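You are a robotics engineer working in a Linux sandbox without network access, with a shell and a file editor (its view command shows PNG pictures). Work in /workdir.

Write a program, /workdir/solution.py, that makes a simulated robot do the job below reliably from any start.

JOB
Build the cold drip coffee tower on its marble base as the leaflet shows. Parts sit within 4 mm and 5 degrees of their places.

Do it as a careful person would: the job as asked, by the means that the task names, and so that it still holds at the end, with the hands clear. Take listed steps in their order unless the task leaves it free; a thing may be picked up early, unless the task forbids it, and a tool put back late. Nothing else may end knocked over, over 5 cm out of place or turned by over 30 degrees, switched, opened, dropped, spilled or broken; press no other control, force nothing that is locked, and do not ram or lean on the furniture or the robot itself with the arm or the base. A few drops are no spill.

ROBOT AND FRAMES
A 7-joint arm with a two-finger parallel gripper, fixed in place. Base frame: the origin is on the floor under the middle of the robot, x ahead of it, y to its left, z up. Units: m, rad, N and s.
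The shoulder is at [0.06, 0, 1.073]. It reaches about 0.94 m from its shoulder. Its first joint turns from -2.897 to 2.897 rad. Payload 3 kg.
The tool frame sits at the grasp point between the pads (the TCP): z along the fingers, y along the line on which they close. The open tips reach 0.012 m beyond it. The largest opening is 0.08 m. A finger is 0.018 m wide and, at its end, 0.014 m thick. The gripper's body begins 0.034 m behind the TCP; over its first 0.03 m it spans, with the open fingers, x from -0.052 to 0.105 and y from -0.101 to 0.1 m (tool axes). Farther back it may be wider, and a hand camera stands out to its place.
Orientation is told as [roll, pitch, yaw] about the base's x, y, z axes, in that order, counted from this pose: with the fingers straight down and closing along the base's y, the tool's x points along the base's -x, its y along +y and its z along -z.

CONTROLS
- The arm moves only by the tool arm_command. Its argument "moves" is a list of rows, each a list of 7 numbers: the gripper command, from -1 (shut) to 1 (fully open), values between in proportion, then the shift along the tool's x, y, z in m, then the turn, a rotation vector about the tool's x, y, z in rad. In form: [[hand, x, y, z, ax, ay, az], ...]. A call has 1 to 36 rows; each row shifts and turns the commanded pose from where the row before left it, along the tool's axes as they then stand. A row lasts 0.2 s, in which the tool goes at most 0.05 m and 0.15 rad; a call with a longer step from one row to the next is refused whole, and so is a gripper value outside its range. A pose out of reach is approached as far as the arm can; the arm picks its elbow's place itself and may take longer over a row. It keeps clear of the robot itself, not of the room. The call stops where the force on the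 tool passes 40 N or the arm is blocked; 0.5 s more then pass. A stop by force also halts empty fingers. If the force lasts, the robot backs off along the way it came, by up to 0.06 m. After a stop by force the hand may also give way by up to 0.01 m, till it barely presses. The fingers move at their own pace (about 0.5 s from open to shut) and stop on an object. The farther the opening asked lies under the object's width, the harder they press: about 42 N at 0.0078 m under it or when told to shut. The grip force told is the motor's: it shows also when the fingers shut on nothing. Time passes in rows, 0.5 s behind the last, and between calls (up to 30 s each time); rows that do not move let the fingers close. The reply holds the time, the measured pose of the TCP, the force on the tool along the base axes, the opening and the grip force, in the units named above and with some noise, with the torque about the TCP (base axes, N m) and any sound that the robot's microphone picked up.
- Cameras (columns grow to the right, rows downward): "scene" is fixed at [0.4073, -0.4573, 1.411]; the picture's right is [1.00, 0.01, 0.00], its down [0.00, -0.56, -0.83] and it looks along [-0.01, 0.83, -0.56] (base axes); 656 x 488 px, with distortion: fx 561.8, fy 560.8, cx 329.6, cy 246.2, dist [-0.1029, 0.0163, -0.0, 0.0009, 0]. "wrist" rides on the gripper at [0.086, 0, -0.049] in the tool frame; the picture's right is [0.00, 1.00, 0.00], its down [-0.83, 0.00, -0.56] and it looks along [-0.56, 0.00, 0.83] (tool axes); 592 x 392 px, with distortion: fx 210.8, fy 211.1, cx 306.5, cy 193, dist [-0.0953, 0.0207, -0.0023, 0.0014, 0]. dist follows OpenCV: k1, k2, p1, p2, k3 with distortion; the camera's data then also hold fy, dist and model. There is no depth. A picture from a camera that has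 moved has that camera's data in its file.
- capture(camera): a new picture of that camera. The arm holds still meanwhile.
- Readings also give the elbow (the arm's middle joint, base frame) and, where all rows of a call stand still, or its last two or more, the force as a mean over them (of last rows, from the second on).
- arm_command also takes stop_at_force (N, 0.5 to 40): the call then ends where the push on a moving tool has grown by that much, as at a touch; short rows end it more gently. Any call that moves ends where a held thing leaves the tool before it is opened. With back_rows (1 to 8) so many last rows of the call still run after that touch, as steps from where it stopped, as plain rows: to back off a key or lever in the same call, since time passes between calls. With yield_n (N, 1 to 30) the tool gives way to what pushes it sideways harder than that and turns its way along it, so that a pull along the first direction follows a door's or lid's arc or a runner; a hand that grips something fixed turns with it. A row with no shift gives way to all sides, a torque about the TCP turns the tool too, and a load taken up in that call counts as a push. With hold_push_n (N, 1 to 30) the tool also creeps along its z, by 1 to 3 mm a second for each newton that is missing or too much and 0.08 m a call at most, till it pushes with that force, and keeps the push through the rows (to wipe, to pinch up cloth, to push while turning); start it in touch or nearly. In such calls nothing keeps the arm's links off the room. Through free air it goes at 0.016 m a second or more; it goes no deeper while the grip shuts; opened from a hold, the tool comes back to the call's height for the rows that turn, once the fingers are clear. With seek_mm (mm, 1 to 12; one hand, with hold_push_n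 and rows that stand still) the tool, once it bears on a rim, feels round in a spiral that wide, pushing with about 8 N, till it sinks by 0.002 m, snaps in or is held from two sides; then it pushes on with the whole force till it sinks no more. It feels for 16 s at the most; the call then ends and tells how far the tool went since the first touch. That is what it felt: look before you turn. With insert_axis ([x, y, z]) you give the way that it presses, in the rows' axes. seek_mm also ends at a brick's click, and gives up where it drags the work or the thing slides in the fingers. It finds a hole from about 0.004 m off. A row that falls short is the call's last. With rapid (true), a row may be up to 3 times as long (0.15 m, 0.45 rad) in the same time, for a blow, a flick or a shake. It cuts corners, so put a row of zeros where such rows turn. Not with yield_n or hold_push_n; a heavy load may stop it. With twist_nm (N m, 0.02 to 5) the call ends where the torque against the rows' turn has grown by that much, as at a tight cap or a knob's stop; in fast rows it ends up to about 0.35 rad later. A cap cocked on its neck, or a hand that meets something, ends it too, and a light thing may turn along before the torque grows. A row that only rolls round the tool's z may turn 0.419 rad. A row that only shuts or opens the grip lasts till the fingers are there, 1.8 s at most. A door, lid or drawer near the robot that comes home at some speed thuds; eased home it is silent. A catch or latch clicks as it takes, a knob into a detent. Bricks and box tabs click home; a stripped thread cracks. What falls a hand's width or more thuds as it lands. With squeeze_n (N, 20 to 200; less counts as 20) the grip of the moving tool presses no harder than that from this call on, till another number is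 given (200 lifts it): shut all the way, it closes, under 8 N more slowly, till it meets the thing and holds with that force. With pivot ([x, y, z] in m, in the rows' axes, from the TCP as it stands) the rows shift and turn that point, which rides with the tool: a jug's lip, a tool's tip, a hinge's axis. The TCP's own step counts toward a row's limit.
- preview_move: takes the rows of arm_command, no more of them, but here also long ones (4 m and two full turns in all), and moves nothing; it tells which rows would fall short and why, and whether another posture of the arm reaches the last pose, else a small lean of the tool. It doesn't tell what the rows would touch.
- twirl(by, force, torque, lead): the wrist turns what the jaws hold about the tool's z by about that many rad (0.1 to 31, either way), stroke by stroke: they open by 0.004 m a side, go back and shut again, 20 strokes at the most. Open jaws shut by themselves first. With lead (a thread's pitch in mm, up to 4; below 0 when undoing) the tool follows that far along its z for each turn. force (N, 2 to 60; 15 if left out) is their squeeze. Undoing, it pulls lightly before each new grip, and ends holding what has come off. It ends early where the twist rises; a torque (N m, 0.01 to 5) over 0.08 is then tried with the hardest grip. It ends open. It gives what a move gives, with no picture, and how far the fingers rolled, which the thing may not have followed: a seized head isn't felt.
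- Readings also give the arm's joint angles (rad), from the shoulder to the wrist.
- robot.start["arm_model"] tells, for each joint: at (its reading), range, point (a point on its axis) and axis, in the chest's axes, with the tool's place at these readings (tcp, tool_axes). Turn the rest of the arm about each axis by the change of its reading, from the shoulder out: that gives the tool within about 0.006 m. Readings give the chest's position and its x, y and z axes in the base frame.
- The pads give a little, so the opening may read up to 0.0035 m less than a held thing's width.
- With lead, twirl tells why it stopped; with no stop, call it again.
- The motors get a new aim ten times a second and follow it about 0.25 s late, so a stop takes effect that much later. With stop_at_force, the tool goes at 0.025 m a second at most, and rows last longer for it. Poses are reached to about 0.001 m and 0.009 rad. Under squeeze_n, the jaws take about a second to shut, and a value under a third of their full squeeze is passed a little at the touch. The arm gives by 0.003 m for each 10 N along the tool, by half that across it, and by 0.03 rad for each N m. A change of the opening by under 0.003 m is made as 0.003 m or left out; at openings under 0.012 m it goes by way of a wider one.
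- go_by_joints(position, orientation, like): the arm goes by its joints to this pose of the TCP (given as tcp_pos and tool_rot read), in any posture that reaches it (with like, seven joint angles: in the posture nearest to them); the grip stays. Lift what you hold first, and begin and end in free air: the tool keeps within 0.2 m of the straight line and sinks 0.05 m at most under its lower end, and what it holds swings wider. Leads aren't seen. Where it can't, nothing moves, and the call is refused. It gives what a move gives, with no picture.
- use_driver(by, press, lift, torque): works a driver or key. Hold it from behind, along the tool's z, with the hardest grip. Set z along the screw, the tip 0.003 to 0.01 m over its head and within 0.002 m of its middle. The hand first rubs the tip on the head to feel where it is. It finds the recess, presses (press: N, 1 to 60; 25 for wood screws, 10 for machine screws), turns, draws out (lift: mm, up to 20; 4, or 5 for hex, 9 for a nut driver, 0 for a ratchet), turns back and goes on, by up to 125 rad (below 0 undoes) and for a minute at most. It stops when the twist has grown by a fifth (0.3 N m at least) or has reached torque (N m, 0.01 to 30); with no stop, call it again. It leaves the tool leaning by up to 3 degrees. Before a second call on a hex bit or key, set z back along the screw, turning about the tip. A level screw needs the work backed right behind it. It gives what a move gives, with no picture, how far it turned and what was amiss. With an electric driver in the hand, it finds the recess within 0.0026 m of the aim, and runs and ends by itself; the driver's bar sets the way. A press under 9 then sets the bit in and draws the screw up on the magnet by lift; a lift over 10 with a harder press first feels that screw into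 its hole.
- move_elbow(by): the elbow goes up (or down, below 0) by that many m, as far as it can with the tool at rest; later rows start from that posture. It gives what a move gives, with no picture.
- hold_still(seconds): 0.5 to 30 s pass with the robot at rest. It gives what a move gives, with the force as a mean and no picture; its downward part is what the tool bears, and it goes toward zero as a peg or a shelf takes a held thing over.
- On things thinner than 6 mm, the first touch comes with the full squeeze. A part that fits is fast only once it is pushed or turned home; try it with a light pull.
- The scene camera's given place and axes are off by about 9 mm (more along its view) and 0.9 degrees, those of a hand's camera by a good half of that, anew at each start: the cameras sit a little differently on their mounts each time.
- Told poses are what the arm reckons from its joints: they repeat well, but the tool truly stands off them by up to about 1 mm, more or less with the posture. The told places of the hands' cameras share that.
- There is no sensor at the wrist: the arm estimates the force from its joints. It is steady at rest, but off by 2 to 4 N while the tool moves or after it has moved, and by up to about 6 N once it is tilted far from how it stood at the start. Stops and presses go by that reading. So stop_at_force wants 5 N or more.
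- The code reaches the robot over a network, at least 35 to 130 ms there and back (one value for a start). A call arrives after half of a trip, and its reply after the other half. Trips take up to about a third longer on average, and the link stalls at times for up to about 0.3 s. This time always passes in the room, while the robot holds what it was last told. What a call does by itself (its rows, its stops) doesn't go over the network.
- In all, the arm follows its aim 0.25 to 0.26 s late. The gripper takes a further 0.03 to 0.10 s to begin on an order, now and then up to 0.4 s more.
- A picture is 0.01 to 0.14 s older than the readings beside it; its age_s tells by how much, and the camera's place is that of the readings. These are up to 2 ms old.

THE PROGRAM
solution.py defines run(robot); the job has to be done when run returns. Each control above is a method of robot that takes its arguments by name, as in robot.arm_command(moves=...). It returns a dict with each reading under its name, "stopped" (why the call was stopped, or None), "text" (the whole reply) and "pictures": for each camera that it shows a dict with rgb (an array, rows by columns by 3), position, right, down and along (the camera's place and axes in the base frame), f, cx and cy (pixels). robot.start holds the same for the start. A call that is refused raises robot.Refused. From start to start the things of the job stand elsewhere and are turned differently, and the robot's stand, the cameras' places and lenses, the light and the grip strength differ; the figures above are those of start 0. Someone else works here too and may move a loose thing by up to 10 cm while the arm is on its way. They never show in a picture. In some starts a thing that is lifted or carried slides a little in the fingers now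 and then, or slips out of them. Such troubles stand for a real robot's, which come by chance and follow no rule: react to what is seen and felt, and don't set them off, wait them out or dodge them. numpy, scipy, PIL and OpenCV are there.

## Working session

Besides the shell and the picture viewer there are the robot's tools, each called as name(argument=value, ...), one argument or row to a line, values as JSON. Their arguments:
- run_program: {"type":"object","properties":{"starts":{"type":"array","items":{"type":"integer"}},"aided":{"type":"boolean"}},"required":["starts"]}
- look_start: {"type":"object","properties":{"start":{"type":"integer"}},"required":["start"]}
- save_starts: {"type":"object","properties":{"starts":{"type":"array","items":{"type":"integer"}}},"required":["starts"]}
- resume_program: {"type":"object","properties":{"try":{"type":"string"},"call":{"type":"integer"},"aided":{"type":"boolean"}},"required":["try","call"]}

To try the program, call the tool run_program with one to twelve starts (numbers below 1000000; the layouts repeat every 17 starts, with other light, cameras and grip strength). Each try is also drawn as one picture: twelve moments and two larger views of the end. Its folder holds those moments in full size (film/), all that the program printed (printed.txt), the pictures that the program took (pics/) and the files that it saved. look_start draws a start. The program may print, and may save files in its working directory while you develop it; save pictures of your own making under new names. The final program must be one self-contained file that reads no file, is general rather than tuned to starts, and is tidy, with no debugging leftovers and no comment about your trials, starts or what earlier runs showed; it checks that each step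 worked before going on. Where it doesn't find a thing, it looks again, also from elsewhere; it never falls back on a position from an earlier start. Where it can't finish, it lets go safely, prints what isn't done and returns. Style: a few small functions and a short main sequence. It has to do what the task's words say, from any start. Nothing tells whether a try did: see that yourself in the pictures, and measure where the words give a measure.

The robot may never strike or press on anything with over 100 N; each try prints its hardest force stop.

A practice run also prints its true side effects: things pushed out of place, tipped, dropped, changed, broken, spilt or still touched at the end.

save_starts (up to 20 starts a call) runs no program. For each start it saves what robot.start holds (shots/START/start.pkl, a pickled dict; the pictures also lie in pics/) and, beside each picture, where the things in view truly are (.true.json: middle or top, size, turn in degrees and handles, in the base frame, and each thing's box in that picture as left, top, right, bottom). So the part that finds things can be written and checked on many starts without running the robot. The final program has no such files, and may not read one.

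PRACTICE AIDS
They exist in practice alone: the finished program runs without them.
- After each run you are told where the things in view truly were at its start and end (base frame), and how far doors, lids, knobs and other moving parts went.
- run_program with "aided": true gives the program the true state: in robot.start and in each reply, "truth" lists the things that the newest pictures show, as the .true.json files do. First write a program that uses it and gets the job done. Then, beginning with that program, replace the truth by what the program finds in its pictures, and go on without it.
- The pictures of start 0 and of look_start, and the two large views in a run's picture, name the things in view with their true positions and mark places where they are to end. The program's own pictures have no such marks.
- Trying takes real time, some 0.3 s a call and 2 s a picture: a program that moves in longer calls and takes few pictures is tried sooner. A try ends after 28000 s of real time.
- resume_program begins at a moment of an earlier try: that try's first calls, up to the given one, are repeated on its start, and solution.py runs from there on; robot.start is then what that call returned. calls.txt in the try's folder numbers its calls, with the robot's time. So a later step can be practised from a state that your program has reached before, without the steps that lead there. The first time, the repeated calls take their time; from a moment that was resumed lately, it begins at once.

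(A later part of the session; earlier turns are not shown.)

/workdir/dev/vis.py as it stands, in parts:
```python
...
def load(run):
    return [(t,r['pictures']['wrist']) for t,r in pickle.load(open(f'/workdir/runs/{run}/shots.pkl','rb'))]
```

run_program(
  starts=[3,4,5,6,7,8,9,10,11,12,13,14],
  aided=true,
)

```text
start 3: the program ran to its end; ended at 25 s after 24 calls; force stops 0; side effects: none; picture: runs/009_start3/film.png
truly, at the start (base frame, m): marble tower base middle [0.345, 0.451, 0.758], turned -64.0 degrees; walnut post middle [0.539, 0.39, 0.81], turned -45.0 degrees; walnut post middle [0.574, 0.355, 0.81], turned -45.0 degrees; walnut post middle [0.609, 0.32, 0.81], turned -45.0 degrees; walnut post middle [0.645, 0.284, 0.81], turned -45.0 degrees; walnut ring shelf middle [0.529, 0.197, 0.746], turned -41.0 degrees; brass finial middle [0.683, 0.222, 0.766], turned 112.0 degrees; walnut ring shelf middle [0.379, 0.183, 0.746], turned -41.0 degrees; brass finial middle [0.27, 0.272, 0.766], turned -61.0 degrees; small glass carafe middle [0.238, 0.63, 0.781], turned -180.0 degrees; glass grounds cup middle [0.181, 0.388, 0.776], turned 179.0 degrees; steel filter disc middle [-0.002, 0.537, 0.768], turned 91.0 degrees; white drip dish middle [0.113, 0.511, 0.749], turned 66.0 degrees; glass water bowl middle [0.122, 0.762, 0.782], turned -57.0 degrees; red valve needle middle [0.589, 0.264, 0.775], turned -45.0 degrees; walnut tower lid middle [0.064, 0.643, 0.756], turned -45.0 degrees
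truly, at the end (base frame, m): marble tower base middle [0.345, 0.451, 0.758], turned -64.0 degrees; walnut post middle [0.539, 0.39, 0.81], turned -45.0 degrees; walnut post middle [0.574, 0.355, 0.81], turned -45.0 degrees; walnut post middle [0.609, 0.32, 0.81], turned -45.0 degrees; walnut post middle [0.645, 0.284, 0.81], turned -45.0 degrees; walnut ring shelf middle [0.529, 0.197, 0.746], turned -41.0 degrees; brass finial middle [0.683, 0.222, 0.766], turned 112.0 degrees; walnut ring shelf middle [0.379, 0.183, 0.746], turned -41.0 degrees; small glass carafe middle [0.238, 0.63, 0.781], turned -180.0 degrees; glass grounds cup middle [0.181, 0.388, 0.776], turned 179.0 degrees; steel filter disc middle [-0.002, 0.537, 0.768], turned 91.0 degrees; white drip dish middle [0.113, 0.511, 0.749], turned 66.0 degrees; glass water bowl middle [0.122, 0.762, 0.782], turned -57.0 degrees; red valve needle middle [0.589, 0.264, 0.775], turned -45.0 degrees; walnut tower lid middle [0.064, 0.643, 0.756], turned -45.0 degrees; peg block middle [0.573, 0.318, 0.754], turned -45.0 degrees

start 4: the program ran to its end; ended at 26 s after 24 calls; force stops 0; side effects: none; picture: runs/009_start4/film.png
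truly, at the start (base frame, m): marble tower base middle [0.441, 0.116, 0.758], turned 72.0 degrees; walnut post middle [0.666, -0.118, 0.81], turned -92.0 degrees; walnut post middle [0.664, -0.168, 0.81], turned -92.0 degrees; walnut post middle [0.662, -0.218, 0.81], turned -92.0 degrees; walnut post middle [0.66, -0.268, 0.81], turned -92.0 degrees; walnut ring shelf middle [0.513, -0.244, 0.746], turned -85.0 degrees; brass finial middle [0.639, 0.108, 0.766], turned -173.0 degrees; walnut ring shelf middle [0.397, -0.137, 0.746], turned -91.0 degrees; brass finial middle [0.699, 0.101, 0.766], turned -49.0 degrees; small glass carafe middle [0.616, 0.286, 0.781], turned -111.0 degrees; glass grounds cup middle [0.609, 0.004, 0.776], turned -26.0 degrees; steel filter disc middle [0.603, 0.179, 0.768], turned -148.0 degrees; white drip dish middle [0.449, 0.366, 0.749], turned -109.0 degrees; glass water bowl middle [0.598, 0.404, 0.782], turned -85.0 degrees; red valve needle middle [0.607, -0.241, 0.775], turned -92.0 degrees; walnut tower lid middle [0.461, 0.491, 0.756], turned -66.0 degrees
truly, at the end (base frame, m): marble tower base middle [0.441, 0.116, 0.758], turned 72.0 degrees; walnut post middle [0.666, -0.118, 0.81], turned -92.0 degrees; walnut post middle [0.664, -0.168, 0.81], turned -92.0 degrees; walnut post middle [0.662, -0.218, 0.81], turned -92.0 degrees; walnut post middle [0.66, -0.268, 0.81], turned -92.0 degrees; walnut ring shelf middle [0.513, -0.244, 0.746], turned -85.0 degrees; brass finial middle [0.639, 0.108, 0.766], turned -173.0 degrees; walnut ring shelf middle [0.397, -0.137, 0.746], turned -91.0 degrees; brass finial middle [0.699, 0.101, 0.766], turned -49.0 degrees; small glass carafe middle [0.616, 0.286, 0.781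], turned -111.0 degrees; glass grounds cup middle [0.609, 0.004, 0.776], turned -26.0 degrees; steel filter disc middle [0.603, 0.179, 0.768], turned -148.0 degrees; white drip dish middle [0.449, 0.366, 0.749], turned -109.0 degrees; glass water bowl middle [0.598, 0.404, 0.782], turned -85.0 degrees; red valve needle middle [0.607, -0.241, 0.775], turned -92.0 degrees; walnut tower lid middle [0.461, 0.491, 0.756], turned -66.0 degrees

start 5: the program ran to its end; ended at 28 s after 24 calls; force stops 0; side effects: none; picture: runs/009_start5/film.png
truly, at the start (base frame, m): marble tower base middle [0.608, 0.167, 0.758], turned -93.0 degrees; walnut post middle [0.707, -0.005, 0.81], turned -90.0 degrees; walnut post middle [0.707, -0.055, 0.81], turned -90.0 degrees; walnut post middle [0.707, -0.105, 0.81], turned -90.0 degrees; walnut post middle [0.707, -0.155, 0.81], turned -90.0 degrees; walnut ring shelf middle [0.56, -0.12, 0.746], turned -87.0 degrees; brass finial middle [0.452, 0.111, 0.766], turned -63.0 degrees; walnut ring shelf middle [0.443, -0.046, 0.746], turned -90.0 degrees; brass finial middle [0.779, 0.195, 0.766], turned -32.0 degrees; small glass carafe middle [0.587, 0.344, 0.781], turned -97.0 degrees; glass grounds cup middle [0.451, 0.387, 0.776], turned 18.0 degrees; steel filter disc middle [0.466, 0.178, 0.768], turned -169.0 degrees; white drip dish middle [0.472, 0.264, 0.749], turned 133.0 degrees; glass water bowl middle [0.598, 0.538, 0.782], turned -86.0 degrees; red valve needle middle [0.653, -0.13, 0.775], turned -90.0 degrees; walnut tower lid middle [0.45, 0.541, 0.756], turned -86.0 degrees
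truly, at the end (base frame, m): marble tower base middle [0.608, 0.167, 0.758], turned -93.0 degrees; walnut post middle [0.707, -0.005, 0.81], turned -90.0 degrees; walnut post middle [0.707, -0.055, 0.81], turned -90.0 degrees; walnut post middle [0.707, -0.105, 0.81], turned -90.0 degrees; walnut post middle [0.707, -0.155, 0.81], turned -90.0 degrees; walnut ring shelf middle [0.56, -0.12, 0.746], turned -87.0 degrees; brass finial middle [0.452, 0.111, 0.766], turned -63.0 degrees; walnut ring shelf middle [0.443, -0.046, 0.746], turned -90.0 degrees; brass finial middle [0.779, 0.195, 0.766], turned -32.0 degrees; small glass carafe middle [0.587, 0.344, 0.781], turned -97.0 degrees; glass grounds cup middle [0.451, 0.387, 0.776], turned 18.0 degrees; steel filter disc middle [0.466, 0.178, 0.768], turned -169.0 degrees; white drip dish middle [0.472, 0.264, 0.749], turned 133.0 degrees; glass water bowl middle [0.598, 0.538, 0.782], turned -86.0 degrees; red valve needle middle [0.653, -0.13, 0.775], turned -90.0 degrees; walnut tower lid middle [0.45, 0.541, 0.756], turned -86.0 degrees

start 6: the program ran to its end; ended at 25 s after 24 calls; force stops 0; side effects: none; picture: runs/009_start6/film.png
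truly, at the start (base frame, m): marble tower base middle [0.643, 0.193, 0.758], turned 89.0 degrees; walnut post middle [0.756, -0.037, 0.81], turned -87.0 degrees; walnut post middle [0.759, -0.087, 0.81], turned -87.0 degrees; walnut post middle [0.761, -0.136, 0.81], turned -87.0 degrees; walnut post middle [0.764, -0.186, 0.81], turned -87.0 degrees; walnut ring shelf middle [0.613, -0.126, 0.746], turned -92.0 degrees; brass finial middle [0.485, -0.187, 0.766], turned -105.0 degrees; walnut ring shelf middle [0.513, -0.03, 0.746], turned -92.0 degrees; brass finial middle [0.473, 0.11, 0.766], turned 65.0 degrees; small glass carafe middle [0.698, 0.401, 0.781], turned -96.0 degrees; glass grounds cup middle [0.528, 0.425, 0.776], turned 128.0 degrees; steel filter disc middle [0.5, 0.283, 0.768], turned 19.0 degrees; white drip dish middle [0.499, 0.53, 0.749], turned -148.0 degrees; glass water bowl middle [0.735, 0.521, 0.782], turned -90.0 degrees; red valve needle middle [0.709, -0.164, 0.775], turned -87.0 degrees; walnut tower lid middle [0.609, 0.587, 0.756], turned 174.0 degrees
truly, at the end (base frame, m): marble tower base middle [0.643, 0.193, 0.758], turned 89.0 degrees; walnut post middle [0.756, -0.037, 0.81], turned -87.0 degrees; walnut post middle [0.759, -0.087, 0.81], turned -87.0 degrees; walnut post middle [0.761, -0.136, 0.81], turned -87.0 degrees; walnut post middle [0.764, -0.186, 0.81], turned -87.0 degrees; walnut ring shelf middle [0.613, -0.126, 0.746], turned -92.0 degrees; brass finial middle [0.485, -0.187, 0.766], turned -105.0 degrees; walnut ring shelf middle [0.513, -0.03, 0.746], turned -92.0 degrees; brass finial middle [0.473, 0.11, 0.766], turned 65.0 degrees; small glass carafe middle [0.698, 0.401, 0.781], turned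 -96.0 degrees; glass grounds cup middle [0.528, 0.425, 0.776], turned 128.0 degrees; steel filter disc middle [0.5, 0.283, 0.768], turned 19.0 degrees; white drip dish middle [0.499, 0.53, 0.749], turned -148.0 degrees; glass water bowl middle [0.735, 0.521, 0.782], turned -90.0 degrees; walnut tower lid middle [0.609, 0.587, 0.756], turned 174.0 degrees; peg block middle [0.733, -0.113, 0.754], turned -87.0 degrees

start 7: the program ran to its end; ended at 28 s after 24 calls; force stops 0; side effects: none; picture: runs/009_start7/film.png
truly, at the start (base frame, m): marble tower base middle [0.247, 0.559, 0.758], turned -43.0 degrees; walnut post middle [0.484, 0.456, 0.81], turned -47.0 degrees; walnut post middle [0.518, 0.42, 0.81], turned -47.0 degrees; walnut post middle [0.553, 0.383, 0.81], turned -47.0 degrees; walnut post middle [0.587, 0.347, 0.81], turned -47.0 degrees; walnut ring shelf middle [0.481, 0.248, 0.746], turned -50.0 degrees; brass finial middle [0.343, 0.597, 0.766], turned -47.0 degrees; walnut ring shelf middle [0.306, 0.268, 0.746], turned -40.0 degrees; brass finial middle [0.311, 0.403, 0.766], turned 166.0 degrees; small glass carafe middle [0.146, 0.696, 0.781], turned -135.0 degrees; glass grounds cup middle [-0.076, 0.701, 0.776], turned 2.0 degrees; steel filter disc middle [0.006, 0.651, 0.768], turned 74.0 degrees; white drip dish middle [0.07, 0.554, 0.749], turned -140.0 degrees; glass water bowl middle [0.024, 0.828, 0.782], turned 152.0 degrees; red valve needle middle [0.53, 0.328, 0.775], turned -47.0 degrees; walnut tower lid middle [0.135, 0.407, 0.756], turned 171.0 degrees
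truly, at the end (base frame, m): marble tower base middle [0.247, 0.559, 0.758], turned -43.0 degrees; walnut post middle [0.484, 0.456, 0.81], turned -47.0 degrees; walnut post middle [0.518, 0.42, 0.81], turned -47.0 degrees; walnut post middle [0.553, 0.383, 0.81], turned -47.0 degrees; walnut post middle [0.587, 0.347, 0.81], turned -47.0 degrees; walnut ring shelf middle [0.481, 0.248, 0.746], turned -50.0 degrees; brass finial middle [0.343, 0.597, 0.766], turned -47.0 degrees; brass finial middle [0.311, 0.403, 0.766], turned 166.0 degrees; small glass carafe middle [0.146, 0.696, 0.781], turned -135.0 degrees; glass grounds cup middle [-0.076, 0.701, 0.776], turned 2.0 degrees; steel filter disc middle [0.006, 0.651, 0.768], turned 74.0 degrees; white drip dish middle [0.07, 0.554, 0.749], turned -140.0 degrees; glass water bowl middle [0.024, 0.828, 0.782], turned 152.0 degrees; red valve needle middle [0.53, 0.328, 0.775], turned -47.0 degrees; walnut tower lid middle [0.135, 0.407, 0.756], turned 171.0 degrees; peg block middle [0.516, 0.383, 0.754], turned -47.0 degrees

start 8: the program ran to its end; ended at 29 s after 24 calls; force stops 0; side effects: none; picture: runs/009_start8/film.png
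truly, at the start (base frame, m): marble tower base middle [0.369, 0.577, 0.758], turned 45.0 degrees; walnut post middle [0.609, 0.461, 0.81], turned -45.0 degrees; walnut post middle [0.645, 0.426, 0.81], turned -45.0 degrees; walnut post middle [0.68, 0.39, 0.81], turned -45.0 degrees; walnut post middle [0.716, 0.355, 0.81], turned -45.0 degrees; walnut ring shelf middle [0.603, 0.19, 0.746], turned 156.0 degrees; brass finial middle [0.494, 0.456, 0.766], turned -57.0 degrees; walnut ring shelf middle [0.411, 0.337, 0.746], turned 105.0 degrees; brass finial middle [0.789, 0.284, 0.766], turned 151.0 degrees; small glass carafe middle [0.316, 0.708, 0.781], turned -44.0 degrees; glass grounds cup middle [0.227, 0.642, 0.776], turned -43.0 degrees; steel filter disc middle [0.245, 0.447, 0.768], turned 103.0 degrees; white drip dish middle [0.142, 0.566, 0.749], turned 137.0 degrees; glass water bowl middle [0.14, 0.725, 0.782], turned -49.0 degrees; red valve needle middle [0.66, 0.335, 0.775], turned -45.0 degrees; walnut tower lid middle [0.068, 0.635, 0.756], turned -47.0 degrees
truly, at the end (base frame, m): marble tower base middle [0.369, 0.577, 0.758], turned 45.0 degrees; walnut post middle [0.609, 0.461, 0.81], turned -45.0 degrees; walnut post middle [0.645, 0.426, 0.81], turned -45.0 degrees; walnut post middle [0.68, 0.39, 0.81], turned -45.0 degrees; walnut post middle [0.716, 0.355, 0.81], turned -45.0 degrees; walnut ring shelf middle [0.603, 0.19, 0.746], turned 156.0 degrees; brass finial middle [0.494, 0.456, 0.766], turned -57.0 degrees; walnut ring shelf middle [0.411, 0.337, 0.746], turned 105.0 degrees; brass finial middle [0.789, 0.284, 0.766], turned 151.0 degrees; small glass carafe middle [0.316, 0.708, 0.781], turned -44.0 degrees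; glass grounds cup middle [0.227, 0.642, 0.776], turned -43.0 degrees; steel filter disc middle [0.245, 0.447, 0.768], turned 103.0 degrees; white drip dish middle [0.142, 0.566, 0.749], turned 137.0 degrees; glass water bowl middle [0.14, 0.725, 0.782], turned -49.0 degrees; red valve needle middle [0.66, 0.335, 0.775], turned -45.0 degrees; walnut tower lid middle [0.068, 0.635, 0.756], turned -47.0 degrees

start 9: the program ran to its end; ended at 28 s after 24 calls; force stops 0; side effects: none; picture: runs/009_start9/film.png
truly, at the start (base frame, m): marble tower base middle [0.391, 0.524, 0.758], turned 123.0 degrees; walnut post middle [0.587, 0.424, 0.81], turned -48.0 degrees; walnut post middle [0.621, 0.387, 0.81], turned -48.0 degrees; walnut post middle [0.655, 0.35, 0.81], turned -48.0 degrees; walnut post middle [0.688, 0.313, 0.81], turned -48.0 degrees; walnut ring shelf middle [0.572, 0.216, 0.746], turned -46.0 degrees; brass finial middle [0.472, 0.384, 0.766], turned -116.0 degrees; walnut ring shelf middle [0.413, 0.232, 0.746], turned -50.0 degrees; brass finial middle [0.341, 0.354, 0.766], turned -26.0 degrees; small glass carafe middle [0.284, 0.681, 0.781], turned -56.0 degrees; glass grounds cup middle [0.254, 0.376, 0.776], turned 15.0 degrees; steel filter disc middle [0.006, 0.583, 0.768], turned -25.0 degrees; white drip dish middle [0.183, 0.46, 0.749], turned -81.0 degrees; glass water bowl middle [0.188, 0.75, 0.782], turned 135.0 degrees; red valve needle middle [0.632, 0.295, 0.775], turned -48.0 degrees; walnut tower lid middle [0.15, 0.601, 0.756], turned 161.0 degrees
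truly, at the end (base frame, m): marble tower base middle [0.391, 0.524, 0.758], turned 123.0 degrees; walnut post middle [0.587, 0.424, 0.81], turned -48.0 degrees; walnut post middle [0.621, 0.387, 0.81], turned -48.0 degrees; walnut post middle [0.655, 0.35, 0.81], turned -48.0 degrees; walnut post middle [0.688, 0.313, 0.81], turned -48.0 degrees; walnut ring shelf middle [0.572, 0.216, 0.746], turned -46.0 degrees; brass finial middle [0.472, 0.384, 0.766], turned -116.0 degrees; walnut ring shelf middle [0.413, 0.232, 0.746], turned -50.0 degrees; brass finial middle [0.341, 0.354, 0.766], turned -26.0 degrees; small glass carafe middle [0.284, 0.681, 0.781], turned -56.0 degrees; glass grounds cup middle [0.254, 0.376, 0.776], turned 15.0 degrees; steel filter disc middle [0.006, 0.583, 0.768], turned -25.0 degrees; white drip dish middle [0.183, 0.46, 0.749], turned -81.0 degrees; glass water bowl middle [0.188, 0.75, 0.782], turned 135.0 degrees; red valve needle middle [0.632, 0.295, 0.775], turned -48.0 degrees; walnut tower lid middle [0.15, 0.601, 0.756], turned 161.0 degrees

start 10: the program ran to its end; ended at 28 s after 24 calls; force stops 0; side effects: none; picture: runs/009_start10/film.png
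truly, at the start (base frame, m): marble tower base middle [0.36, 0.349, 0.758], turned -155.0 degrees; walnut post middle [0.609, 0.32, 0.81], turned -45.0 degrees; walnut post middle [0.645, 0.284, 0.81], turned -45.0 degrees; walnut post middle [0.68, 0.249, 0.81], turned -45.0 degrees; walnut post middle [0.716, 0.214, 0.81], turned -45.0 degrees; walnut ring shelf middle [0.618, 0.109, 0.746], turned -41.0 degrees; brass finial middle [0.494, 0.439, 0.766], turned 21.0 degrees; walnut ring shelf middle [0.459, 0.088, 0.746], turned 142.0 degrees; brass finial middle [0.742, 0.157, 0.766], turned -124.0 degrees; small glass carafe middle [0.192, 0.693, 0.781], turned 59.0 degrees; glass grounds cup middle [0.27, 0.473, 0.776], turned -54.0 degrees; steel filter disc middle [0.113, 0.44, 0.768], turned -34.0 degrees; white drip dish middle [0.054, 0.638, 0.749], turned -178.0 degrees; glass water bowl middle [0.33, 0.559, 0.782], turned -136.0 degrees; red valve needle middle [0.66, 0.193, 0.775], turned -45.0 degrees; walnut tower lid middle [0.135, 0.568, 0.756], turned -43.0 degrees
truly, at the end (base frame, m): marble tower base middle [0.36, 0.349, 0.758], turned -155.0 degrees; walnut post middle [0.609, 0.32, 0.81], turned -45.0 degrees; walnut post middle [0.645, 0.284, 0.81], turned -45.0 degrees; walnut post middle [0.68, 0.249, 0.81], turned -45.0 degrees; walnut post middle [0.716, 0.214, 0.81], turned -45.0 degrees; walnut ring shelf middle [0.618, 0.109, 0.746], turned -41.0 degrees; brass finial middle [0.494, 0.439, 0.766], turned 21.0 degrees; walnut ring shelf middle [0.459, 0.088, 0.746], turned 142.0 degrees; brass finial middle [0.742, 0.157, 0.766], turned -124.0 degrees; small glass carafe middle [0.192, 0.693, 0.781], turned 59.0 degrees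; glass grounds cup middle [0.27, 0.473, 0.776], turned -54.0 degrees; steel filter disc middle [0.113, 0.44, 0.768], turned -34.0 degrees; white drip dish middle [0.054, 0.638, 0.749], turned -178.0 degrees; glass water bowl middle [0.33, 0.559, 0.782], turned -136.0 degrees; red valve needle middle [0.66, 0.193, 0.775], turned -45.0 degrees; walnut tower lid middle [0.135, 0.568, 0.756], turned -43.0 degrees

start 11: the program ran to its end; ended at 26 s after 24 calls; force stops 0; side effects: none; picture: runs/009_start11/film.png
truly, at the start (base frame, m): marble tower base middle [0.275, 0.503, 0.758], turned -71.0 degrees; walnut post middle [0.502, 0.439, 0.81], turned -45.0 degrees; walnut post middle [0.537, 0.404, 0.81], turned -45.0 degrees; walnut post middle [0.573, 0.368, 0.81], turned -45.0 degrees; walnut post middle [0.608, 0.333, 0.81], turned -45.0 degrees; walnut ring shelf middle [0.512, 0.218, 0.746], turned -42.0 degrees; brass finial middle [0.352, 0.355, 0.766], turned 123.0 degrees; walnut ring shelf middle [0.347, 0.224, 0.746], turned -46.0 degrees; brass finial middle [0.648, 0.281, 0.766], turned -7.0 degrees; small glass carafe middle [0.074, 0.609, 0.781], turned 35.0 degrees; glass grounds cup middle [-0.016, 0.562, 0.776], turned 136.0 degrees; steel filter disc middle [0.155, 0.373, 0.768], turned 36.0 degrees; white drip dish middle [0.092, 0.452, 0.749], turned 70.0 degrees; glass water bowl middle [0.053, 0.818, 0.782], turned -152.0 degrees; red valve needle middle [0.552, 0.313, 0.775], turned -45.0 degrees; walnut tower lid middle [-0.004, 0.701, 0.756], turned 49.0 degrees
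truly, at the end (base frame, m): marble tower base middle [0.275, 0.503, 0.758], turned -71.0 degrees; walnut post middle [0.502, 0.439, 0.81], turned -45.0 degrees; walnut post middle [0.537, 0.404, 0.81], turned -45.0 degrees; walnut post middle [0.573, 0.368, 0.81], turned -45.0 degrees; walnut post middle [0.608, 0.333, 0.81], turned -45.0 degrees; walnut ring shelf middle [0.512, 0.218, 0.746], turned -42.0 degrees; brass finial middle [0.352, 0.355, 0.766], turned 123.0 degrees; walnut ring shelf middle [0.347, 0.224, 0.746], turned -46.0 degrees; brass finial middle [0.648, 0.281, 0.766], turned -7.0 degrees; small glass carafe middle [0.074, 0.609, 0.781], turned 35.0 degrees; glass grounds cup middle [-0.016, 0.562, 0.776], turned 136.0 degrees; steel filter disc middle [0.155, 0.373, 0.768], turned 36.0 degrees; white drip dish middle [0.092, 0.452, 0.749], turned 70.0 degrees; glass water bowl middle [0.053, 0.818, 0.782], turned -152.0 degrees; red valve needle middle [0.552, 0.313, 0.775], turned -45.0 degrees; walnut tower lid middle [-0.004, 0.701, 0.756], turned 49.0 degrees

start 12: the program ran to its end; ended at 27 s after 24 calls; force stops 0; side effects: none; picture: runs/009_start12/film.png
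truly, at the start (base frame, m): marble tower base middle [0.629, 0.035, 0.758], turned -87.0 degrees; walnut post middle [0.756, -0.165, 0.81], turned -89.0 degrees; walnut post middle [0.757, -0.215, 0.81], turned -89.0 degrees; walnut post middle [0.759, -0.265, 0.81], turned -89.0 degrees; walnut post middle [0.76, -0.315, 0.81], turned -89.0 degrees; walnut ring shelf middle [0.596, -0.264, 0.746], turned -87.0 degrees; brass finial middle [0.698, -0.375, 0.766], turned -11.0 degrees; walnut ring shelf middle [0.451, -0.208, 0.746], turned -95.0 degrees; brass finial middle [0.703, -0.216, 0.768], turned -89.0 degrees; small glass carafe middle [0.671, 0.233, 0.781], turned 139.0 degrees; glass grounds cup middle [0.497, 0.223, 0.776], turned 111.0 degrees; steel filter disc middle [0.508, -0.016, 0.768], turned 65.0 degrees; white drip dish middle [0.495, 0.39, 0.749], turned 5.0 degrees; glass water bowl middle [0.717, 0.377, 0.782], turned -92.0 degrees; red valve needle middle [0.705, -0.291, 0.775], turned -89.0 degrees; walnut tower lid middle [0.6, 0.36, 0.756], turned -90.0 degrees
truly, at the end (base frame, m): marble tower base middle [0.629, 0.035, 0.758], turned -87.0 degrees; walnut post middle [0.756, -0.165, 0.81], turned -89.0 degrees; walnut post middle [0.757, -0.215, 0.81], turned -89.0 degrees; walnut post middle [0.759, -0.265, 0.81], turned -89.0 degrees; walnut post middle [0.76, -0.315, 0.81], turned -89.0 degrees; walnut ring shelf middle [0.596, -0.264, 0.746], turned -87.0 degrees; brass finial middle [0.698, -0.375, 0.766], turned -11.0 degrees; walnut ring shelf middle [0.451, -0.208, 0.746], turned -95.0 degrees; brass finial middle [0.703, -0.216, 0.768], turned -89.0 degrees; small glass carafe middle [0.671, 0.233, 0.781], turned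 139.0 degrees; glass grounds cup middle [0.497, 0.223, 0.776], turned 111.0 degrees; steel filter disc middle [0.508, -0.016, 0.768], turned 65.0 degrees; white drip dish middle [0.495, 0.39, 0.749], turned 5.0 degrees; glass water bowl middle [0.717, 0.377, 0.782], turned -92.0 degrees; red valve needle middle [0.705, -0.291, 0.775], turned -89.0 degrees; walnut tower lid middle [0.6, 0.36, 0.756], turned -90.0 degrees

start 13: the program ran to its end; ended at 26 s after 24 calls; force stops 0; side effects: none; picture: runs/009_start13/film.png
truly, at the start (base frame, m): marble tower base middle [0.494, 0.506, 0.758], turned 44.0 degrees; walnut post middle [0.68, 0.461, 0.81], turned -45.0 degrees; walnut post middle [0.716, 0.426, 0.81], turned -45.0 degrees; walnut post middle [0.751, 0.39, 0.81], turned -45.0 degrees; walnut post middle [0.786, 0.355, 0.81], turned -45.0 degrees; walnut ring shelf middle [0.643, 0.288, 0.746], turned -47.0 degrees; brass finial middle [0.372, 0.413, 0.766], turned -4.0 degrees; walnut ring shelf middle [0.536, 0.241, 0.746], turned 136.0 degrees; brass finial middle [0.829, 0.312, 0.766], turned 78.0 degrees; small glass carafe middle [0.421, 0.636, 0.781], turned -116.0 degrees; glass grounds cup middle [0.254, 0.553, 0.776], turned -47.0 degrees; steel filter disc middle [0.28, 0.452, 0.768], turned -156.0 degrees; white drip dish middle [0.137, 0.602, 0.749], turned -48.0 degrees; glass water bowl middle [0.234, 0.809, 0.782], turned 135.0 degrees; red valve needle middle [0.73, 0.334, 0.775], turned -45.0 degrees; walnut tower lid middle [0.101, 0.76, 0.756], turned 35.0 degrees
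truly, at the end (base frame, m): marble tower base middle [0.494, 0.506, 0.758], turned 44.0 degrees; walnut post middle [0.68, 0.461, 0.81], turned -45.0 degrees; walnut post middle [0.716, 0.426, 0.81], turned -45.0 degrees; walnut post middle [0.751, 0.39, 0.81], turned -45.0 degrees; walnut post middle [0.786, 0.355, 0.81], turned -45.0 degrees; walnut ring shelf middle [0.643, 0.288, 0.746], turned -47.0 degrees; brass finial middle [0.372, 0.413, 0.766], turned -4.0 degrees; walnut ring shelf middle [0.536, 0.241, 0.746], turned 136.0 degrees; brass finial middle [0.829, 0.312, 0.766], turned 78.0 degrees; small glass carafe middle [0.421, 0.636, 0.781], turned -116.0 degrees; glass grounds cup middle [0.254, 0.553, 0.776], turned -47.0 degrees; steel filter disc middle [0.28, 0.452, 0.768], turned -156.0 degrees; white drip dish middle [0.137, 0.602, 0.749], turned -48.0 degrees; glass water bowl middle [0.234, 0.809, 0.782], turned 135.0 degrees; red valve needle middle [0.73, 0.334, 0.775], turned -45.0 degrees; walnut tower lid middle [0.101, 0.76, 0.756], turned 35.0 degrees
clock: 21.5
tcp_pos: [0.5301, 0.5478, 0.9208]
tool_rot: [0.016, 0.374, 0.946]
contact_force: [-1.1, -0.6, -1.0]
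ft_torque: [-0.02, -0.1, -0.04]
gripper_width: 0.0399
grip_force: 0.1
joint angles: [0.874, 1.197, -0.03, 0.499, 0.01, 1.82, -0.084]
elbow: [0.2701, 0.2469, 1.1119]
out of reach, approached as far as the arm can: row 9 (row 9: the arm is stretched; short by 0.005 m and 0.087 rad)
joints allow a turn about the tool's z of: [2.094, -3.665]
chest position: [-0.0001, 0.0001, 1.073]
chest axes: [[1.0, 0.0, 0.0], [0.0, 1.0, 0.0], [0.0, 0.0, 1.0]] go [0.5331 0.5515 0.92  ] err [-2.9623 -3.7427  0.8   ] [ 0.0158 -0.0254 -0.0781] t 21.5 F [-1.1, -0.6, -1.0] []

start 14: the program ran to its end; ended at 29 s after 24 calls; force stops 0; side effects: none; picture: runs/009_start14/film.png
truly, at the start (base frame, m): marble tower base middle [0.38, 0.575, 0.758], turned 134.0 degrees; walnut post middle [0.562, 0.45, 0.81], turned -47.0 degrees; walnut post middle [0.596, 0.414, 0.81], turned -47.0 degrees; walnut post middle [0.631, 0.377, 0.81], turned -47.0 degrees; walnut post middle [0.665, 0.341, 0.81], turned -47.0 degrees; walnut ring shelf middle [0.505, 0.202, 0.746], turned 45.0 degrees; brass finial middle [0.262, 0.528, 0.766], turned 26.0 degrees; walnut ring shelf middle [0.313, 0.289, 0.746], turned 138.0 degrees; brass finial middle [0.306, 0.491, 0.766], turned -148.0 degrees; small glass carafe middle [0.133, 0.635, 0.781], turned 153.0 degrees; glass grounds cup middle [0.361, 0.413, 0.776], turned 168.0 degrees; steel filter disc middle [0.128, 0.492, 0.768], turned -24.0 degrees; white drip dish middle [0.019, 0.592, 0.749], turned -81.0 degrees; glass water bowl middle [0.151, 0.81, 0.782], turned -40.0 degrees; red valve needle middle [0.609, 0.322, 0.775], turned -47.0 degrees; walnut tower lid middle [-0.011, 0.732, 0.756], turned 128.0 degrees
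truly, at the end (base frame, m): marble tower base middle [0.38, 0.575, 0.758], turned 134.0 degrees; walnut post middle [0.562, 0.45, 0.81], turned -47.0 degrees; walnut post middle [0.596, 0.414, 0.81], turned -47.0 degrees; walnut post middle [0.631, 0.377, 0.81], turned -47.0 degrees; walnut post middle [0.665, 0.341, 0.81], turned -47.0 degrees; walnut ring shelf middle [0.505, 0.202, 0.746], turned 45.0 degrees; brass finial middle [0.262, 0.528, 0.766], turned 26.0 degrees; walnut ring shelf middle [0.313, 0.289, 0.746], turned 138.0 degrees; brass finial middle [0.306, 0.491, 0.766], turned -148.0 degrees; small glass carafe middle [0.133, 0.635, 0.781], turned 153.0 degrees; glass grounds cup middle [0.361, 0.413, 0.776], turned 168.0 degrees; steel filter disc middle [0.128, 0.492, 0.768], turned -24.0 degrees; white drip dish middle [0.019, 0.592, 0.749], turned -81.0 degrees; glass water bowl middle [0.151, 0.81, 0.782], turned -40.0 degrees; red valve needle middle [0.609, 0.322, 0.775], turned -47.0 degrees; walnut tower lid middle [-0.011, 0.732, 0.756], turned 128.0 degrees
```

run_program(
  starts=[15,16],
  aided=true,
)

```text
start 15: the program ran to its end; ended at 29 s after 24 calls; force stops 0; side effects: none; picture: runs/010_start15/film.png
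truly, at the start (base frame, m): marble tower base middle [0.276, 0.561, 0.758], turned 35.0 degrees; walnut post middle [0.557, 0.436, 0.81], turned -43.0 degrees; walnut post middle [0.594, 0.403, 0.81], turned -43.0 degrees; walnut post middle [0.631, 0.369, 0.81], turned -43.0 degrees; walnut post middle [0.668, 0.335, 0.81], turned -43.0 degrees; walnut ring shelf middle [0.516, 0.276, 0.746], turned -42.0 degrees; brass finial middle [0.472, 0.545, 0.766], turned 22.0 degrees; walnut ring shelf middle [0.345, 0.28, 0.746], turned 140.0 degrees; brass finial middle [0.455, 0.463, 0.766], turned -125.0 degrees; small glass carafe middle [0.207, 0.716, 0.781], turned -46.0 degrees; glass grounds cup middle [0.134, 0.632, 0.776], turned 140.0 degrees; steel filter disc middle [0.078, 0.554, 0.768], turned 172.0 degrees; white drip dish middle [0.014, 0.616, 0.749], turned -137.0 degrees; glass water bowl middle [0.149, 0.812, 0.782], turned -44.0 degrees; red valve needle middle [0.613, 0.312, 0.775], turned -43.0 degrees; walnut tower lid middle [-0.012, 0.759, 0.756], turned 126.0 degrees
truly, at the end (base frame, m): marble tower base middle [0.276, 0.561, 0.758], turned 35.0 degrees; walnut post middle [0.557, 0.436, 0.81], turned -43.0 degrees; walnut post middle [0.594, 0.403, 0.81], turned -43.0 degrees; walnut post middle [0.631, 0.369, 0.81], turned -43.0 degrees; walnut post middle [0.668, 0.335, 0.81], turned -43.0 degrees; walnut ring shelf middle [0.516, 0.276, 0.746], turned -42.0 degrees; brass finial middle [0.472, 0.545, 0.766], turned 22.0 degrees; walnut ring shelf middle [0.345, 0.28, 0.746], turned 140.0 degrees; brass finial middle [0.455, 0.463, 0.766], turned -125.0 degrees; small glass carafe middle [0.207, 0.716, 0.781], turned -46.0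 degrees; glass grounds cup middle [0.134, 0.632, 0.776], turned 140.0 degrees; steel filter disc middle [0.078, 0.554, 0.768], turned 172.0 degrees; white drip dish middle [0.014, 0.616, 0.749], turned -137.0 degrees; glass water bowl middle [0.149, 0.812, 0.782], turned -44.0 degrees; red valve needle middle [0.613, 0.312, 0.775], turned -43.0 degrees; walnut tower lid middle [-0.012, 0.759, 0.756], turned 126.0 degrees

start 16: the program ran to its end; ended at 26 s after 24 calls; force stops 0; side effects: none; picture: runs/010_start16/film.png
truly, at the start (base frame, m): marble tower base middle [0.606, 0.141, 0.758], turned 95.0 degrees; walnut post middle [0.661, -0.054, 0.81], turned -90.0 degrees; walnut post middle [0.661, -0.104, 0.81], turned -90.0 degrees; walnut post middle [0.661, -0.154, 0.81], turned -90.0 degrees; walnut post middle [0.661, -0.204, 0.81], turned -90.0 degrees; walnut ring shelf middle [0.524, -0.144, 0.746], turned -89.0 degrees; brass finial middle [0.452, 0.131, 0.766], turned -45.0 degrees; walnut ring shelf middle [0.413, -0.096, 0.746], turned -87.0 degrees; brass finial middle [0.581, -0.339, 0.766], turned -18.0 degrees; small glass carafe middle [0.501, 0.335, 0.781], turned 164.0 degrees; glass grounds cup middle [0.372, 0.244, 0.776], turned 112.0 degrees; steel filter disc middle [0.442, 0.06, 0.768], turned -132.0 degrees; white drip dish middle [0.379, 0.499, 0.749], turned 2.0 degrees; glass water bowl middle [0.613, 0.444, 0.782], turned -178.0 degrees; red valve needle middle [0.607, -0.179, 0.775], turned -90.0 degrees; walnut tower lid middle [0.494, 0.505, 0.756], turned -99.0 degrees
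truly, at the end (base frame, m): marble tower base middle [0.606, 0.141, 0.758], turned 95.0 degrees; walnut post middle [0.661, -0.054, 0.81], turned -90.0 degrees; walnut post middle [0.661, -0.104, 0.81], turned -90.0 degrees; walnut post middle [0.661, -0.154, 0.81], turned -90.0 degrees; walnut post middle [0.661, -0.204, 0.81], turned -90.0 degrees; walnut ring shelf middle [0.524, -0.144, 0.746], turned -89.0 degrees; brass finial middle [0.452, 0.131, 0.766], turned -45.0 degrees; brass finial middle [0.581, -0.339, 0.766], turned -18.0 degrees; small glass carafe middle [0.501, 0.335, 0.781], turned 164.0 degrees; glass grounds cup middle [0.372, 0.244, 0.776], turned 112.0 degrees; steel filter disc middle [0.442, 0.06, 0.768], turned -132.0 degrees; white drip dish middle [0.379, 0.499, 0.749], turned 2.0 degrees; glass water bowl middle [0.613, 0.444, 0.782], turned -178.0 degrees; red valve needle middle [0.607, -0.179, 0.775], turned -90.0 degrees; walnut tower lid middle [0.494, 0.505, 0.756], turned -99.0 degrees; peg block middle [0.634, -0.129, 0.754], turned -90.0 degrees
```

```bash
cd /workdir/dev; cat > data.py <<'EOF'
from vis import *
import glob,json
def survey_run(i):
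    d=[g for g in sorted(glob.glob(f'/workdir/runs/0[01]?_start{i}')) if int(g.split('/')[-1][:3]) in (8,9,10)][-1]
    return pickle.load(open(d+'/shots.pkl','rb'))
def truth(i):
    T={}
    for c in ('scene','wrist'):
        for t in json.load(open(f'/workdir/shots/{i}/pics/000_{c}.true.json'))['things']: T[(t['name'],tuple(t['centre']))]=t
    out={}
    for t in T.values(): out.setdefault(t['name'].split()[-1],[]).append(t)
    return out
if __name__=='__main__':
    for i in range(17):
        S=survey_run(i); o={}
        for tag,r in S:
            for t in r['truth']:
                if 'leaflet' in t['name'] or 'block' in t['name']: o[t['name']]=t
        p=truth(i)['post']; c=np.mean([x['centre'] for x in p],0); y=np.radians(p[0]['yaw'])+np.pi/2
        M=np.array([[np.cos(y),np.sin(y),0],[-np.sin(y),np.cos(y),0],[0,0,1]])
        print(i,[(n,M@(np.array(t['centre'])-c),t['size'],t['yaw']-p[0]['yaw'],t['foot_top_z']) for n,t in o.items()])
    ims=[r['pictures']['wrist']['rgb'][...,::-1] for i in (4,13,8) for tag,r in survey_run(i)[1:4]]
    cv2.imwrite('../tmp/a.png',np.vstack([np.hstack(ims[i:i+3]) for i in (0,3,6)]))
EOF
python3 data.py
```

```text
0 []
1 []
2 []
3 [('peg block', array([-0.0269, -0.0004, -0.056 ]), [0.2, 0.1, 0.028], 0.0, [0.74, 0.768])]
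4 []
5 []
6 []
7 []
8 []
9 [('peg block', array([-0.0264,  0.0002, -0.056 ]), [0.2, 0.1, 0.028], 0.0, [0.74, 0.768]), ('coffee tower leaflet', array([0.1081, 0.5277, 0.063 ]), [0.42, 0.193, 0.265], 4.0, [0.74, 1.005])]
10 []
11 [('peg block', array([-0.0269,  0.    , -0.056 ]), [0.2, 0.1, 0.028], 0.0, [0.74, 0.768]), ('coffee tower leaflet', array([0.1358, 0.5289, 0.063 ]), [0.42, 0.193, 0.265], 0.0, [0.74, 1.005]), ('teapot leaflet', array([ 0.1379, -0.0106,  0.063 ]), [0.42, 0.193, 0.265], 180.0, [0.74, 1.005])]
12 []
13 []
14 []
15 []
16 []
```

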